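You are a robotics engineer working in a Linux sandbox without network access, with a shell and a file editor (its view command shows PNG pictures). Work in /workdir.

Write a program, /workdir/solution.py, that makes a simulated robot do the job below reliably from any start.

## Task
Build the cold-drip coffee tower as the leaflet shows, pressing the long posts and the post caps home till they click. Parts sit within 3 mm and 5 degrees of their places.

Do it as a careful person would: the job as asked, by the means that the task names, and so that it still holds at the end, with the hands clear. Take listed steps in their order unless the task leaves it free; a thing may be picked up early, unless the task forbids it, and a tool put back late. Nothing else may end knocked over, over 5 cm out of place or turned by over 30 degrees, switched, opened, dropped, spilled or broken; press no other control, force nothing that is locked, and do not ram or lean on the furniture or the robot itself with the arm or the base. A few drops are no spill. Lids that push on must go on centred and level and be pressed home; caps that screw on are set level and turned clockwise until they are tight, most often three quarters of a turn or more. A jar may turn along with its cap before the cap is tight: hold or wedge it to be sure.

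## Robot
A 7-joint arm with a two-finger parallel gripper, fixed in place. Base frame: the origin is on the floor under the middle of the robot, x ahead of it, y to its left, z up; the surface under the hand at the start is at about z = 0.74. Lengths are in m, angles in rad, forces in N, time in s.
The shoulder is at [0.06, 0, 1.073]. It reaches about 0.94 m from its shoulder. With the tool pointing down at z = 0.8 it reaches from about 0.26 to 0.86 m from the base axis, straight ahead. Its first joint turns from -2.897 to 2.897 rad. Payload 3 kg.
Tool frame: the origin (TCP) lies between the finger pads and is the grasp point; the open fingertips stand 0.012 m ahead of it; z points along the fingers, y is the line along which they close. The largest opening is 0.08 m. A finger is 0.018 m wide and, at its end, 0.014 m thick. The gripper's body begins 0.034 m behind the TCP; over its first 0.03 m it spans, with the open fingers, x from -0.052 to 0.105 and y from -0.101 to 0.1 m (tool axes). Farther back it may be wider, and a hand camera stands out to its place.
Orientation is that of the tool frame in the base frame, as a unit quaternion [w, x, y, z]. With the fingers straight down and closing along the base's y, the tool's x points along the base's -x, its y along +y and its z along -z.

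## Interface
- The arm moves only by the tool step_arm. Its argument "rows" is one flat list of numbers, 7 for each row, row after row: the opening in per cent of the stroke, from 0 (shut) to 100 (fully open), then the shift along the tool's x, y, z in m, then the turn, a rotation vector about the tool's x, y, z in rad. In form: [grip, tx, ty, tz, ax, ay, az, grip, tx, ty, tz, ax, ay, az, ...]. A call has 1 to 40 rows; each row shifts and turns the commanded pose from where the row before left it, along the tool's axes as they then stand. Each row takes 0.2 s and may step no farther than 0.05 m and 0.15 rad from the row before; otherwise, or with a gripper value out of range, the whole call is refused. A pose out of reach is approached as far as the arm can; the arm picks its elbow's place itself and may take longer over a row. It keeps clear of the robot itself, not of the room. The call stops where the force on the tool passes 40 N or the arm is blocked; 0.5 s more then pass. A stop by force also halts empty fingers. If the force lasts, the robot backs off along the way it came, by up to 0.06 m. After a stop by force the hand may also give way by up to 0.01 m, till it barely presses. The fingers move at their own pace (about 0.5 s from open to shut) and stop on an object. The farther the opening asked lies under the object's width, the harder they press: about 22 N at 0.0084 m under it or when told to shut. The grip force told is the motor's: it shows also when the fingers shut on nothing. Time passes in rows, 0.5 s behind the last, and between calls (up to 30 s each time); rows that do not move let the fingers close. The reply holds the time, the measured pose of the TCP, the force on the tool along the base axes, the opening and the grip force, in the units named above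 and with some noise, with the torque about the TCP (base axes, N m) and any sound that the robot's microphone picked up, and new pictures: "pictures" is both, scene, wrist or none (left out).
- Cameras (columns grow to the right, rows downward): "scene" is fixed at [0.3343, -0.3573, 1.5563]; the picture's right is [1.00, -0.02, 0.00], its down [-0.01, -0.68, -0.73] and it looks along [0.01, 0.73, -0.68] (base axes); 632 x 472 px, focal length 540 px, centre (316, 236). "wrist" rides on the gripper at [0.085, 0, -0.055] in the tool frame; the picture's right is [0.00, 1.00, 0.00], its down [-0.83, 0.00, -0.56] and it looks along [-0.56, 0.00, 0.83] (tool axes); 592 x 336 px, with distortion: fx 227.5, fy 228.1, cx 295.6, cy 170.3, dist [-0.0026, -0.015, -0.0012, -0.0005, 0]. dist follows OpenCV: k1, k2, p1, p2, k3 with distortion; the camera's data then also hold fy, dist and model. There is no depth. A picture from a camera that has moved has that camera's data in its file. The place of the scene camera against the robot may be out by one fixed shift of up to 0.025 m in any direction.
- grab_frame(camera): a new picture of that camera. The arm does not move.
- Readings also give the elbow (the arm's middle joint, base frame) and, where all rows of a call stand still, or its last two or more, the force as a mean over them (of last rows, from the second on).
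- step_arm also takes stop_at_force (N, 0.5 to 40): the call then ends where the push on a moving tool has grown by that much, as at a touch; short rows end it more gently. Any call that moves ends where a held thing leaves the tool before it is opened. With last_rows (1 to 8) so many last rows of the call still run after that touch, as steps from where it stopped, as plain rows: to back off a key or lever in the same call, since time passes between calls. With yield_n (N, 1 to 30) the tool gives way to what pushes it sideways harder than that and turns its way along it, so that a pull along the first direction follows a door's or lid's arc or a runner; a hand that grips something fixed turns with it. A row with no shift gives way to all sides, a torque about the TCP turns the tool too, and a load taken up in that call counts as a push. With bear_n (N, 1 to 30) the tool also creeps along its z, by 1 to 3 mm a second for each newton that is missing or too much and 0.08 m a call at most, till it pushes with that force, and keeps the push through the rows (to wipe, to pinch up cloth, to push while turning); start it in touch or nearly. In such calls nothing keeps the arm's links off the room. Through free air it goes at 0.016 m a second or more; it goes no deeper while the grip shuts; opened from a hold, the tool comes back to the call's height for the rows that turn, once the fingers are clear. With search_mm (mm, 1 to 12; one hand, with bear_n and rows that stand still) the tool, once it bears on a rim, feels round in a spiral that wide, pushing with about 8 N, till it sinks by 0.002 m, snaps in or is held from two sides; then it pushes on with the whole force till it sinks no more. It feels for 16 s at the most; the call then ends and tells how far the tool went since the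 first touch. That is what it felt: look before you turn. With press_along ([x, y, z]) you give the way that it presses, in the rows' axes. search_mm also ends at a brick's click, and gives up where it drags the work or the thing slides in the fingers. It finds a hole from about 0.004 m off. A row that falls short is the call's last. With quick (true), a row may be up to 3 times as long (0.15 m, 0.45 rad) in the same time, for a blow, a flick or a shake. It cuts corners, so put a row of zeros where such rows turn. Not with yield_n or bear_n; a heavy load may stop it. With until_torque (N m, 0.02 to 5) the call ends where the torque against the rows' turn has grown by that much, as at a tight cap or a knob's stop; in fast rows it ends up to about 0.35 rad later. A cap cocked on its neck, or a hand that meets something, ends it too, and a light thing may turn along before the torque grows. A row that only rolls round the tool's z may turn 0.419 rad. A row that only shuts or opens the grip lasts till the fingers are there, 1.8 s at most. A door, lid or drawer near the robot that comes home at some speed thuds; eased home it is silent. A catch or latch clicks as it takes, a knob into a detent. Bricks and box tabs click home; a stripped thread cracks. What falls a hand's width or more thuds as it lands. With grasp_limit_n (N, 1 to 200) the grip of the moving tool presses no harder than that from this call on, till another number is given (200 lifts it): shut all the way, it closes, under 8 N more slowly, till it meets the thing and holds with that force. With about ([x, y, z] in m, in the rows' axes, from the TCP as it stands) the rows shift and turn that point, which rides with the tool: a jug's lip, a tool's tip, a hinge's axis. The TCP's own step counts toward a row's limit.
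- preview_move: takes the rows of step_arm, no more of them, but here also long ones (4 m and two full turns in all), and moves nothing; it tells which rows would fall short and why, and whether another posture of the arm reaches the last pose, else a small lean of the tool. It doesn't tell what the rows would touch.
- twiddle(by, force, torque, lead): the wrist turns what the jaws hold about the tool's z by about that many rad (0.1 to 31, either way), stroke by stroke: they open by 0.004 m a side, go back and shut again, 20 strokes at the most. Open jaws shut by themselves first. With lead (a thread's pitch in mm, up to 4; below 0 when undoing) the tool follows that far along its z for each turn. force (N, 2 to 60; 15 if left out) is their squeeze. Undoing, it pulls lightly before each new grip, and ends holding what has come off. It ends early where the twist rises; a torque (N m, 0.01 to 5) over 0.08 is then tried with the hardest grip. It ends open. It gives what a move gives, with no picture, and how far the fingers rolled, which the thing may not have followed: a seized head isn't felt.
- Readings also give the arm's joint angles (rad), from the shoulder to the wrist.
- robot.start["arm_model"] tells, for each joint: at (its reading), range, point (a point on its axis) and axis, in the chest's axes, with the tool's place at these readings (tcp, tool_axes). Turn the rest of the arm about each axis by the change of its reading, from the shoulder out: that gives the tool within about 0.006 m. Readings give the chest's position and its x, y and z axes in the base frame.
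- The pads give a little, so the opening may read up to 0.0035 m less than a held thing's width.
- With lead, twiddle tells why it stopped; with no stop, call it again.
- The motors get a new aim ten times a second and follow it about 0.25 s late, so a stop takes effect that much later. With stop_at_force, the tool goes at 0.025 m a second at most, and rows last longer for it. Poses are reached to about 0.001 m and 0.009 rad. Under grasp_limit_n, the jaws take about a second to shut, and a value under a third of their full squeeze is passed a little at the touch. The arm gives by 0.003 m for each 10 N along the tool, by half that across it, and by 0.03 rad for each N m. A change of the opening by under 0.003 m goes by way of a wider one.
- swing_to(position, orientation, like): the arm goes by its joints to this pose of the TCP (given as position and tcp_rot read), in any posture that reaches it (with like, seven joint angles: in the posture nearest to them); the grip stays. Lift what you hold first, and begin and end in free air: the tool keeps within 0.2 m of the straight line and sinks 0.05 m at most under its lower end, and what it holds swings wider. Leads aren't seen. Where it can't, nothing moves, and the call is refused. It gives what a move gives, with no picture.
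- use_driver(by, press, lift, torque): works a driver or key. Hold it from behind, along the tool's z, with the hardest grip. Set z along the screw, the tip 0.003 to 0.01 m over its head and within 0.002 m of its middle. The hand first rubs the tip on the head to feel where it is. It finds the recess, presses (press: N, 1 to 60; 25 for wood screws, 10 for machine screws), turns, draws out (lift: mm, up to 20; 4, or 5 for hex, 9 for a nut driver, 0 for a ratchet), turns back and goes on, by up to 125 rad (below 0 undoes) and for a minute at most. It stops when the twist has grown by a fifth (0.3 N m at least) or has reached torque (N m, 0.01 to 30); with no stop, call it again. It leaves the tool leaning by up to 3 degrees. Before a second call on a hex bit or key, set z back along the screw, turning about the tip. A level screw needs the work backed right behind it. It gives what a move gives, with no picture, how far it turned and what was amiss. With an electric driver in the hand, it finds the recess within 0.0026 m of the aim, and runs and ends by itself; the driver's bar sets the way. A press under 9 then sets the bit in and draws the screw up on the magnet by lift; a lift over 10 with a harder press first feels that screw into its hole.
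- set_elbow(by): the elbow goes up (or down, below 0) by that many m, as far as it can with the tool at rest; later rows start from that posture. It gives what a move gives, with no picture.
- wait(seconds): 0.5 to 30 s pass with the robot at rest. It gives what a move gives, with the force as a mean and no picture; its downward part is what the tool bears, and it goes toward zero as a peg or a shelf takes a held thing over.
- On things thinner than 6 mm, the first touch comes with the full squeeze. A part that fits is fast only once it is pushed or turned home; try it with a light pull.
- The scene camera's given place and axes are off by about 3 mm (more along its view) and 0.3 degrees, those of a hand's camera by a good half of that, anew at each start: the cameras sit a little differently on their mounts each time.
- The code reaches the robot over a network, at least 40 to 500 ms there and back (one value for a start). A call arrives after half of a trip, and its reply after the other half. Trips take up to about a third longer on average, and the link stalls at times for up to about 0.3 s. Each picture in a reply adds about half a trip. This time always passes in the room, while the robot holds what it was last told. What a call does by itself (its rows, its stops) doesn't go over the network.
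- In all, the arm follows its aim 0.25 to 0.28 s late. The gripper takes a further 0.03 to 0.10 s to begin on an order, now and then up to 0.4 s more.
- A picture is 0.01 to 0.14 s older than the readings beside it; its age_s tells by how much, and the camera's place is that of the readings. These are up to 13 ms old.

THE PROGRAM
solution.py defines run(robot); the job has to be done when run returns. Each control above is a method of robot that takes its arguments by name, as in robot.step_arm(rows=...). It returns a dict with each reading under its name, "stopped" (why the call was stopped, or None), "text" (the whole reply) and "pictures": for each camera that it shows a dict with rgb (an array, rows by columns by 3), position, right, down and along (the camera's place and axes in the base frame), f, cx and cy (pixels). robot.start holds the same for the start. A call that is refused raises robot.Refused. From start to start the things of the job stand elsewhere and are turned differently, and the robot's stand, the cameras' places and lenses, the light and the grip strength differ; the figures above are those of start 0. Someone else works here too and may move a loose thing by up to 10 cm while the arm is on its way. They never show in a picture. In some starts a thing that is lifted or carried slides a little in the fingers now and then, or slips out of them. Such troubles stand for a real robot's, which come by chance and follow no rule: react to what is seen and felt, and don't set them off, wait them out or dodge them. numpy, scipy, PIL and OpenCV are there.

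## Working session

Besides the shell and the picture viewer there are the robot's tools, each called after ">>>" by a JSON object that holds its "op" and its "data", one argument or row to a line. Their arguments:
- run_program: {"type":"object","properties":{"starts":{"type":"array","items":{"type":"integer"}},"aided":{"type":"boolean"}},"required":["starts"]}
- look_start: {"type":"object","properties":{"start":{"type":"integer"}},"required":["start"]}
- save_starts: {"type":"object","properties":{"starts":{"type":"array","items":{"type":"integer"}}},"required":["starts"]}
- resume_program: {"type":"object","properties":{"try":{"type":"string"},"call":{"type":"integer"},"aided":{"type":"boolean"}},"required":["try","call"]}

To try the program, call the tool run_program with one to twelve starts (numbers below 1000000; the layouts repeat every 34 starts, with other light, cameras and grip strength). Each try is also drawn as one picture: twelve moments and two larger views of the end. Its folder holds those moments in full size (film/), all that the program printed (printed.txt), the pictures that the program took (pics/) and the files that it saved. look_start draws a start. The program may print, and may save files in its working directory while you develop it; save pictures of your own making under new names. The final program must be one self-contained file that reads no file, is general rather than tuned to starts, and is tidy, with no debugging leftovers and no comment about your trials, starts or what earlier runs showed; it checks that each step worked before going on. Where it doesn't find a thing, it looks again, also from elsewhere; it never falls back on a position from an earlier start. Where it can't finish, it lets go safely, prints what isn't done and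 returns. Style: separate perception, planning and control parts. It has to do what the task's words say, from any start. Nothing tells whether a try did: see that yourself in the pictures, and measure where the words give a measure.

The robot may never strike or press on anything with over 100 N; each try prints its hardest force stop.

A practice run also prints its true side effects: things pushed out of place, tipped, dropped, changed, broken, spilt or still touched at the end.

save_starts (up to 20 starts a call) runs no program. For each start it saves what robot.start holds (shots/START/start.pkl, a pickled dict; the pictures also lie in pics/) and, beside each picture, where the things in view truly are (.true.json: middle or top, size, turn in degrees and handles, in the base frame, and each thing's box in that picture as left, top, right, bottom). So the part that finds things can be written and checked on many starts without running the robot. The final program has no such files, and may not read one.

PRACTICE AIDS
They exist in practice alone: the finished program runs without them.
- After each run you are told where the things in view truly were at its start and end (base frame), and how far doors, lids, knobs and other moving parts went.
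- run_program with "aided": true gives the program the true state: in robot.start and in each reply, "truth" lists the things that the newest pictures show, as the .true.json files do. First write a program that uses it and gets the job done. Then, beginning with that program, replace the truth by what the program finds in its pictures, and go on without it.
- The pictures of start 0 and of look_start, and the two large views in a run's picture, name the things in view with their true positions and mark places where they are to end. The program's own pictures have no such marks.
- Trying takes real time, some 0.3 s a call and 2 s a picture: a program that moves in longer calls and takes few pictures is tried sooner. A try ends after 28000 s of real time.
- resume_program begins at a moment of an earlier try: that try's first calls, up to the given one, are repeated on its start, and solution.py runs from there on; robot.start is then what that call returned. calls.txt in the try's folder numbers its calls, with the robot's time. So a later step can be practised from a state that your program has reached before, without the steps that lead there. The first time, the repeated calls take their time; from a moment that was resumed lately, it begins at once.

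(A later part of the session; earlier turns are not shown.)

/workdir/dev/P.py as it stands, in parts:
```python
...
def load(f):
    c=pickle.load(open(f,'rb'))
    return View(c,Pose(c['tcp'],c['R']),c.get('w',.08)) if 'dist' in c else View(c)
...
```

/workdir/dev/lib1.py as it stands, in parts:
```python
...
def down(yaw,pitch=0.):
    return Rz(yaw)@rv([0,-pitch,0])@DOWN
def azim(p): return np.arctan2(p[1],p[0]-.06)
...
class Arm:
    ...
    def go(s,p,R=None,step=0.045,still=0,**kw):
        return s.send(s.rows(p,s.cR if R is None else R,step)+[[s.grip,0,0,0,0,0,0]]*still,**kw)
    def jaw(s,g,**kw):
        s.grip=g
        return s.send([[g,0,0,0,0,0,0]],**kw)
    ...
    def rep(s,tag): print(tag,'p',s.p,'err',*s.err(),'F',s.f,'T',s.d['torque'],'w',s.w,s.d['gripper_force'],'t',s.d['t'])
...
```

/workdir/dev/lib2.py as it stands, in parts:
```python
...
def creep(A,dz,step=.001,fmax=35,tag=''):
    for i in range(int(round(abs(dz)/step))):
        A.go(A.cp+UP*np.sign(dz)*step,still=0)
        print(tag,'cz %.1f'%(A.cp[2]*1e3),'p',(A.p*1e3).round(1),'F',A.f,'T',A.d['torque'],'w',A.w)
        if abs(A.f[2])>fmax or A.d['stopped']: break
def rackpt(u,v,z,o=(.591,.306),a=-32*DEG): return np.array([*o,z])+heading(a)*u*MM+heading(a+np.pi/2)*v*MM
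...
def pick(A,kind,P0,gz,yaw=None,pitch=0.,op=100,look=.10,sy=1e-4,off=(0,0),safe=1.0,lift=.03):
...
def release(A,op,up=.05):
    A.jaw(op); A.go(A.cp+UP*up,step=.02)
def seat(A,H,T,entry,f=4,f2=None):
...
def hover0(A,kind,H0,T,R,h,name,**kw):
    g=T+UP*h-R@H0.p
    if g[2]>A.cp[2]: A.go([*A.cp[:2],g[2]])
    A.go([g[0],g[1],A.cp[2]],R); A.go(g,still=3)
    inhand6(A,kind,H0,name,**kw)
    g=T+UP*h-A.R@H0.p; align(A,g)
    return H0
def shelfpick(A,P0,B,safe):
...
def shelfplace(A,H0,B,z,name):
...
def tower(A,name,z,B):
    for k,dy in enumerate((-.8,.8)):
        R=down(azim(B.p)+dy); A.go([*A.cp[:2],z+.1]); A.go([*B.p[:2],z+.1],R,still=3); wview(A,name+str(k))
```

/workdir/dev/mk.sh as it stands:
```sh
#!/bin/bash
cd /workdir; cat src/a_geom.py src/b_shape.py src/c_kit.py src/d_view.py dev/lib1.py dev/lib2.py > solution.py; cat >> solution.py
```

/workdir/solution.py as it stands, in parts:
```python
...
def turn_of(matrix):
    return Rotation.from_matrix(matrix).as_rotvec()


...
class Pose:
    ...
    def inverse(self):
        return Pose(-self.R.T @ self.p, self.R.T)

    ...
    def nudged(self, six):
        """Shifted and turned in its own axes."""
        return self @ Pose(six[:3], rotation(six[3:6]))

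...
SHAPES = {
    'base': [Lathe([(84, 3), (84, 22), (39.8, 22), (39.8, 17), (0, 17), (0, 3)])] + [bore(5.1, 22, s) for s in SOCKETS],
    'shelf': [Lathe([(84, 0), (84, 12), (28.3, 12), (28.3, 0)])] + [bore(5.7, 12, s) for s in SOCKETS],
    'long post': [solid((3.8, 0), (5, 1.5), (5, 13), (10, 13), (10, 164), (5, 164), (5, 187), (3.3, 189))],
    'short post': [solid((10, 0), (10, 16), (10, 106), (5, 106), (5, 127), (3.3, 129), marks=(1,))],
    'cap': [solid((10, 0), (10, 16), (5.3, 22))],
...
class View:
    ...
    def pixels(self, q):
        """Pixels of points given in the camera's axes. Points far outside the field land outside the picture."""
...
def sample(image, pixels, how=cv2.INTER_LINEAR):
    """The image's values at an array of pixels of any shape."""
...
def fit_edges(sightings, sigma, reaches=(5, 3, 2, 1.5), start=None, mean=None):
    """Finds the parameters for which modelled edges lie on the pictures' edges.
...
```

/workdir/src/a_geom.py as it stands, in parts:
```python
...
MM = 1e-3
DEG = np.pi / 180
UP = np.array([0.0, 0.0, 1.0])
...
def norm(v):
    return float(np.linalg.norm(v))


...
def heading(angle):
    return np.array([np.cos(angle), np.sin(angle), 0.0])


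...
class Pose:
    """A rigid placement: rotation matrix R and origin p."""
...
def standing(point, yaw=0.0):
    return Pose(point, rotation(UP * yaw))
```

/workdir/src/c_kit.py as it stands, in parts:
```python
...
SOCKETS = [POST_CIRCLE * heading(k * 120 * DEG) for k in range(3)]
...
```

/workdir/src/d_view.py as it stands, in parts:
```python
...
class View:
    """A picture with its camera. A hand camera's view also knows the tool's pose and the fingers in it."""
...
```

View /workdir/view/a.png

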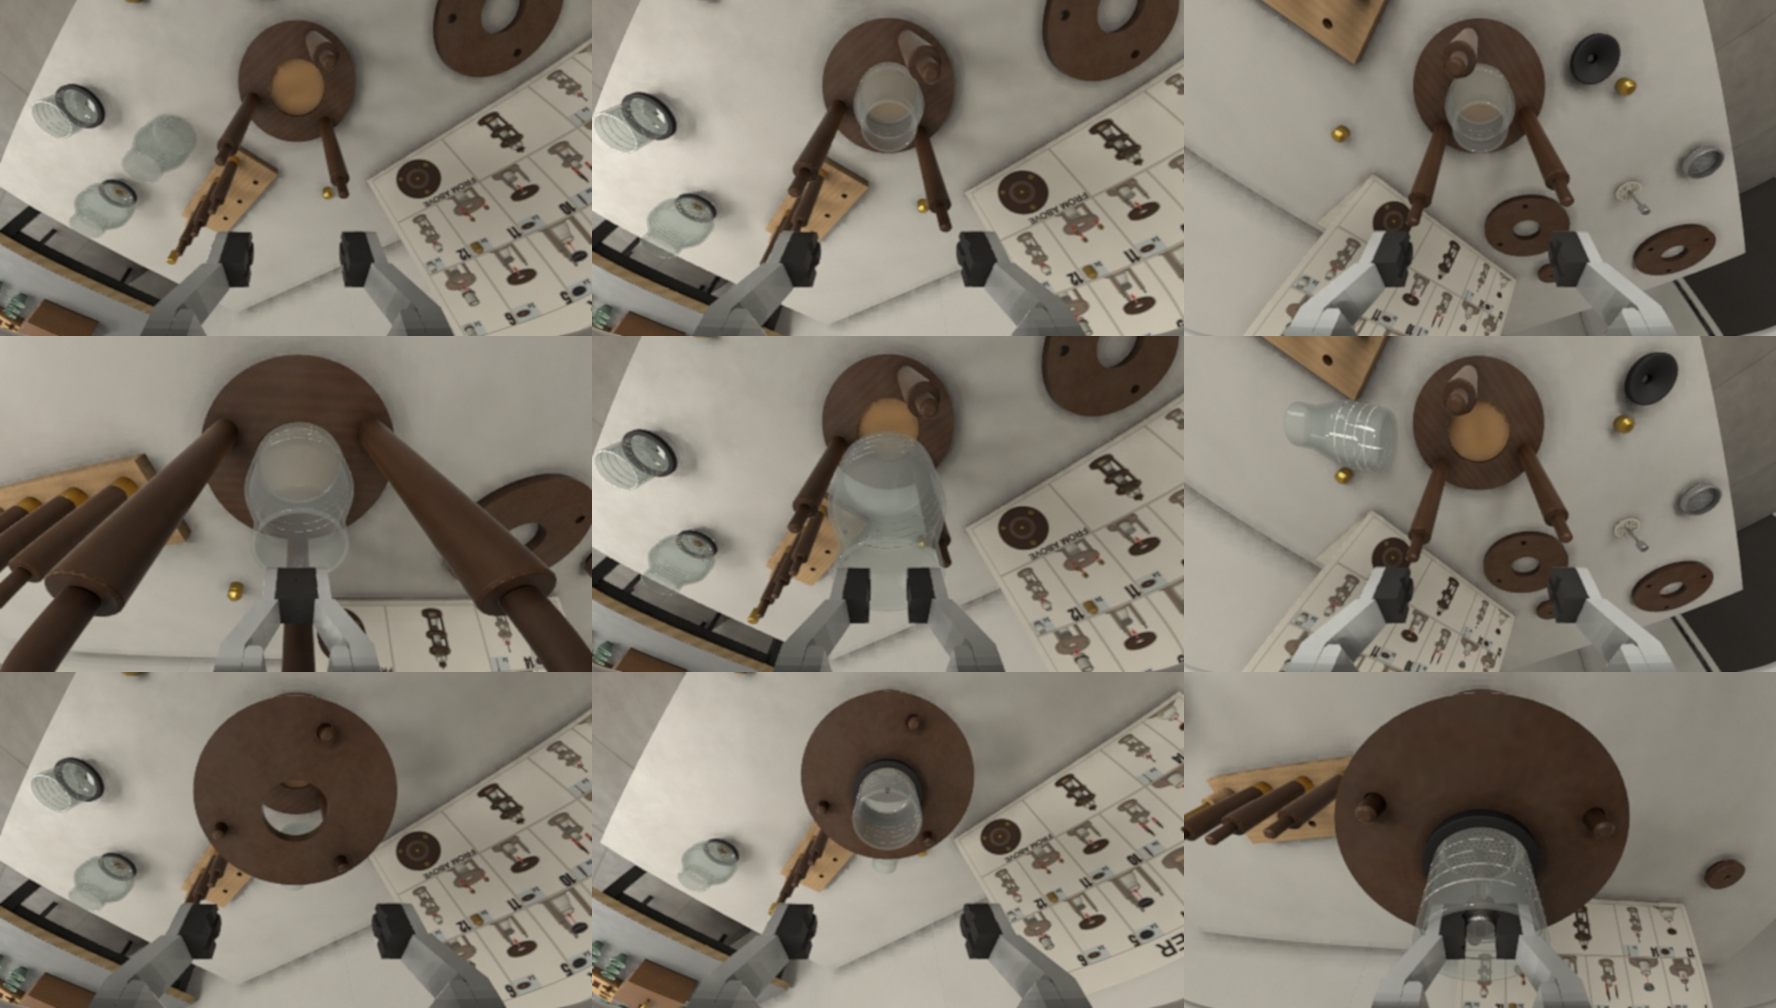

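```bash
cd /workdir; dev/mk.sh <<'EOF'
def run(robot):
    import sys; sys.stdout=open('log.txt','w',buffering=1)
    A=Arm(robot); A.grip=0
    B=standing([.4121,.4337,.74],46.8*DEG); az=azim(B.p); A.rep('start')
    A.go(A.cp+UP*.004,still=2); A.rep('up4'); A.jaw(22); A.go(A.cp,still=2); A.rep('open22'); creep(A,.024,step=.006,fmax=6,tag='out'); A.go(A.cp+UP*.04)
    tower(A,'t_filter',.98,B)
    A.grip=0
    for k in range(3):
        t=B(SOCKETS[k]*MM); R=down(B.yaw+k*120*DEG if k<2 else B.yaw-120*DEG+np.pi); A.go([t[0],t[1],1.03],R); A.go([t[0],t[1],.956]); 
        A.go(A.cp-UP*.015,step=.002,stop_at_force=10); A.rep('press'); A.go([t[0],t[1],1.03])
    # push sideways on a tenon
    t=B(SOCKETS[0]*MM); d=heading(B.yaw+np.pi/2); R=down(B.yaw); A.go([*(t-d*.026)[:2],1.03],R); A.go([*(t-d*.026)[:2],.942])
    for i in range(14):
        A.go(A.cp+d*.001,still=2); print('side',i,((A.p-t)@d*1e3).round(1),A.f)
        if norm(A.f)>6: break
    A.go(A.cp-d*.012); A.go(A.cp+UP*.02); A.go([t[0],t[1],.956]); A.go(A.cp-UP*.015,step=.002,stop_at_force=10); A.rep('press'); A.go([t[0],t[1],1.03])
    A.grip=100
    H0=pick(A,'shower lid',standing([.042,.499,.74]),.021,look=.03,safe=1.03)
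    T=B(UP*(.2415-.007)); R=down(az)
    H=hover0(A,'shower lid',H0,T,R,.012,'shower'); seat(A,H,T,.007); release(A,85,.06)
    tower(A,'t_shower',.99,B)
    for k,u in enumerate((-56,0,56)):
        t=rackpt(u,0,.758)
        H0=pick(A,'short post',standing(t),.12,op=50,look=.03,safe=1.15)
        T=B(SOCKETS[k]*MM+UP*.184); R=down(azim(T))
        H=hover0(A,'short post',H0,T,R,.018,f'short{k}')
        seat(A,H,T,.013,f2=6); release(A,50)
    tower(A,'t_short',1.05,B)
    H0=shelfpick(A,standing([-.057,.729,.74],111*DEG),B,1.1)
    shelfplace(A,H0,B,.29,'shelf2')
    tower(A,'t_shelf2',1.05,B)
EOF
```

```text
(no output)
```

>>> {"op": "resume_program", "data": {
  "try": "014_start0",
  "call": 230
}}

```text
start 0: the program ran to its end; ended at 595 s after 213 calls; force stops 0; side effects: none; picture: runs/015_start0/film.png
truly, at the start (base frame, m): tower base middle [0.413, 0.434, 0.751], turned -43.0 degrees; short post middle [0.544, 0.336, 0.822], turned -32.0 degrees; short post middle [0.591, 0.306, 0.822], turned -32.0 degrees; short post middle [0.639, 0.276, 0.822], turned -32.0 degrees; round shelf middle [0.289, 0.687, 0.746], turned -44.0 degrees; round shelf middle [-0.057, 0.729, 0.746], turned 21.0 degrees; glass carafe middle [0.512, 0.233, 0.792], turned 8.0 degrees; funnel lid middle [0.278, 0.376, 0.75], turned 48.0 degrees; grounds cylinder middle [0.467, 0.107, 0.777], turned 148.0 degrees; filter disc middle [0.129, 0.574, 0.769], turned -62.0 degrees; shower lid middle [0.042, 0.499, 0.749], turned -53.0 degrees; water flask middle [0.643, 0.104, 0.792], turned 35.0 degrees; flask lid middle [0.2, 0.827, 0.75], turned 119.0 degrees; valve needle middle [0.683, 0.247, 0.807], turned -32.0 degrees; long post middle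 [0.589, 0.373, 0.839], turned -32.0 degrees; post cap middle [0.222, 0.403, 0.751], turned 125.0 degrees
truly, at the end (base frame, m): tower base middle [0.412, 0.436, 0.751], turned -41.0 degrees; short post middle [0.455, 0.486, 0.989], turned -16.0 degrees; short post middle [0.348, 0.448, 0.989], turned -4.0 degrees; short post middle [0.434, 0.372, 0.989], turned -12.0 degrees; round shelf middle [0.411, 0.436, 0.918], turned -41.0 degrees; round shelf middle [0.416, 0.434, 1.054], turned -43.0 degrees; glass carafe middle [0.469, 0.419, 0.814], turned 34.0 degrees; funnel lid middle [0.217, 0.348, 0.75], turned 34.0 degrees; grounds cylinder middle [0.411, 0.435, 0.944], turned -129.0 degrees; filter disc middle [0.536, 0.368, 0.764], turned 54.0 degrees; shower lid middle [0.41, 0.436, 0.984], turned -95.0 degrees; water flask middle [0.643, 0.104, 0.792], turned 35.0 degrees; flask lid middle [0.2, 0.827, 0.75], turned 119.0 degrees; valve needle middle [0.683, 0.247, 0.807], turned -32.0 degrees; post cap middle [0.222, 0.403, 0.751], turned 125.0 degrees; long post middle [0.347, 0.449, 0.844], turned -3.0 degrees
```

```bash
cd /workdir; cat runs/015*/log.txt | grep -v '^lift\|aligned' | sed 's/the force on the tool changed.*//' | cut -c1-170; tail -1 runs/015*/calls.txt | cut -c1-200
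```

```text
start p [0.413  0.4332 0.9759] err [0. 0. 0.] [0. 0. 0.] F [-0.6 -2.   9.4] T [-0.01, 0.05, -0.02] w 0.0131 22.4 t 311.6
up4 p [0.4122 0.4333 0.976 ] err [-0.8  0.1 -3.9] [-3.  1. -0.] F [ 1.58 -0.52  4.16] T [-0.04, 0.01, -0.01] w 0.0131 22.4 t 312.8
open22 p [0.4122 0.4333 0.9759] err [-0.8  0.1 -4. ] [-1.  2. -0.] F [ 0.14  0.18 -0.27] T [0.04, 0.03, 0.02] w 0.0169 0.1 t 315.7
out cz 985.9 p [411.1 434.  979.4] F [ 0.3  0.  -1.7] T [0.0, -0.02, 0.0] w 0.0169
out cz 991.9 p [411.  433.9 985.4] F [-0.2  0.1 -2.2] T [-0.05, -0.01, 0.01] w 0.0171
out cz 997.9 p [411.  433.4 991.4] F [-0.6  0.5 -1.9] T [-0.01, 0.03, 0.0] w 0.0171
out cz 1003.9 p [410.7 433.3 997.5] F [ 0.6 -0.2 -1.3] T [-0.02, 0.02, -0.01] w 0.0171
   >> ["stopped in row 7: 
press p [0.4603 0.4872 0.9509] err [0. 0. 0.] [0. 0. 0.] F [3.7 3.9 1.8] T [0.04, -0.07, 0.0] w 0.0133 20.5 t 332.1
press p [0.3499 0.4476 0.9483] err [ 2.1 -1.2  7.3] [  2. -20.   4.] F [ 3.9  0.1 15.8] T [-0.12, -0.53, 0.05] w 0.0127 20.4 t 340.0
press p [0.4305 0.3691 0.9408] err [-0.7 -1.4 -0.2] [-3.  2.  5.] F [ 0.7 -0.5  0.1] T [-0.01, 0.03, -0.01] w 0.0127 20.4 t 346.6
   >> ['heard: snap, thud', 'stopped in row 2: the held thing left the tool; the commanded pose is now the measured one']
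side 0 -24.5 [-0.17 -0.11  0.16]
side 1 -24.6 [0.27 0.29 0.34]
side 2 -23.3 [-0.14 -0.04  0.07]
side 3 -21.9 [-0.14 -0.23 -0.11]
side 4 -20.4 [0.   0.18 0.01]
side 5 -19.6 [-0.55 -0.03  0.16]
side 6 -18.2 [-0.25  0.19 -0.09]
side 7 -17.8 [ 0.64 -1.09  0.11]
side 8 -17.4 [ 1.23 -1.26  0.65]
side 9 -17.2 [ 2.27 -1.71  0.38]
side 10 -16.3 [ 5.08 -1.45 -0.33]
side 11 -15.0 [ 5.3   0.45 -0.57]
side 12 -14.6 [ 4.54 -1.1  -0.37]
side 13 -13.1 [ 5.04  0.04 -0.1 ]
   >> ["stopped in row 8: 
press p [0.4578 0.4812 0.9504] err [0. 0. 0.] [0. 0. 0.] F [-0.1 -0.6  0.6] T [-0.01, 0.0, 0.02] w 0.0 17.6 t 371.9
locate shower lid [ 40.3 498.4 740. ] -0.0 sup 0.68 237
grip p [0.0399 0.4984 0.7628] err [-1.4 -1.2  1.8] [-9.  8.  1.] F [0.08 0.09 0.14] T [-0.01, 0.0, 0.0] w 0.0556 22.1 t 385.9
inhand shower lid [-0.8  1.6  0.6  3.9  0.1  0. ] foot [-1.   0.9 23.4] sup 0.79 239 spread [0.2 0.1 0.2 4.4 4.7 0.1]
   >> ["stopped in row 9: 
lowered foot [-0.4 -0.5  0.2] F [ 0.23 -0.27  0.52] T [-0.01, 0.0, 0.04]
locate short post [542.7 336.2 758. ] 0.0 sup 0.91 114
grip p [0.5427 0.3358 0.8823] err [0.3 2.2 4.3] [18. 10. -6.] F [-0.26  3.41  8.08] T [0.37, 0.4, -0.19] w 0.0093 22.4 t 425.1
   >> ['heard: pop']
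inhand short post [ -0.7   1.2   0.4 -18.1  -0.3  -0. ] foot [ -0.6   1.2 124.7] sup 0.74 100 spread [1.4 0.2 0.9 3.4 9.7 0.1]
   >> ["stopped in row 11: 
lowered foot [-0.6 -0.3  0.2] F [-0.22  0.59  0.25] T [0.08, 0.0, 0.01]
   >> ["stopped in row 4: 
lowered foot [-0.7 -0.5  0.2] F [-0.42  1.23  0.31] T [0.05, 0.08, 0.02]
locate short post [590.  306.1 758. ] 0.0 sup 0.82 110
grip p [0.5905 0.3058 0.8793] err [2.  0.5 1.3] [0. 0. 3.] F [0.03 0.05 0.25] T [0.03, 0.01, 0.0] w 0.0093 22.0 t 454.6
inhand short post [-0.   0.4  0.8 -1.6 -6.1  0. ] foot [ -0.5   1.1 122.1] sup 0.94 100 spread [1.3 0.2 0.9 3.2 8.4 0.1]
   >> ["stopped in row 12: 
lowered foot [0.9 1.1 0.3] F [-0.4   0.02  0.26] T [-0.01, 0.03, -0.04]
   >> ["stopped in row 3: 
lowered foot [0.8 1.2 0.3] F [-0.01  0.11  0.26] T [-0.02, 0.02, -0.01]
locate short post [637.3 275.9 758. ] -0.0 sup 0.84 113
grip p [0.6379 0.2753 0.877 ] err [-1.1 -1.8 -1. ] [-3.  5. -4.] F [-0.16  0.18  0.23] T [-0.04, -0.02, 0.01] w 0.0096 22.2 t 490.2
inhand short post [-0.8  0.4  0.4  9.5 -0.6  0. ] foot [ -1.4   0.2 119.4] sup 0.67 99 spread [1.4 0.3 0.8 4.  9.4 0.1]
   >> ["stopped in row 12: 
lowered foot [ 0.6 -0.1  0.2] F [-0.3   0.6   0.65] T [0.03, 0.05, 0.01]
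   >> ["stopped in row 3: 
lowered foot [0.2 0.1 0.2] F [-0.02  0.7   0.41] T [0.08, 0.04, 0.05]
locate shelf [-58.4 728.7 740. ] 110.8 sup 0.99 370
grip p [-0.1139  0.7377  0.7534] err [-0.  -0.1 -1.1] [-3.  3. -2.] F [0.43 0.03 0.26] T [-0.11, -0.05, 0.0] w 0.0556 22.3 t 531.3
inhand shelf [ 0.6  1.4  0.3  1.  -3.1  4.2] foot [  0.7 -54.8  13.5] sup 0.91 347 spread [0.1 0.1 0.1 0.9 1.4 1.7]
foot [ 0.2  0.2 31.4] axis [   1.    3. 1000.]
yaw -0.4002100885674344
   >> ["stopped in row 7: 
lowered foot [-1.3  0.4 21.9] F [-0.14 -0.1  -1.78] T [0.1, 0.0, 0.01]
   >> ['heard: snap', "stopped in row 8: 
lowered foot [-2.1  0.2 21.1] F [ 0.16 -0.05  0.24] T [-0.17, -0.07, -0.02]
   >> ["stopped in row 8: 
lowered foot [ 0.8  1.7 18.5] F [ 0.    0.2  -1.64] T [0.09, 0.04, -0.01]
   >> ["stopped in row 10: 
lowered foot [-0.4  2.2 17. ] F [-0.04  0.05 -1.6 ] T [0.09, 0.01, 0.01]
   >> ["stopped in row 7: 
lowered foot [-0.3 -2.3 22.6] F [-0.26 -0.11 -0.93] T [0.07, 0.0, 0.01]
   >> ["stopped in row 6: 
lowered foot [-3.3  0.1 23.5] F [0.02 0.26 0.2 ] T [-0.08, -0.01, 0.0]
   >> ["stopped in row 6: 
lowered foot [ 2.2  2.2 23.1] F [-0.12 -0.14 -0.14] T [0.08, -0.05, -0.02]
   >> ["stopped in row 8: 
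lowered foot [ 3.7  2.7 23. ] F [-0.16  0.36  0.26] T [0.02, -0.02, 0.0]
443 594.8 s grab_frame
```

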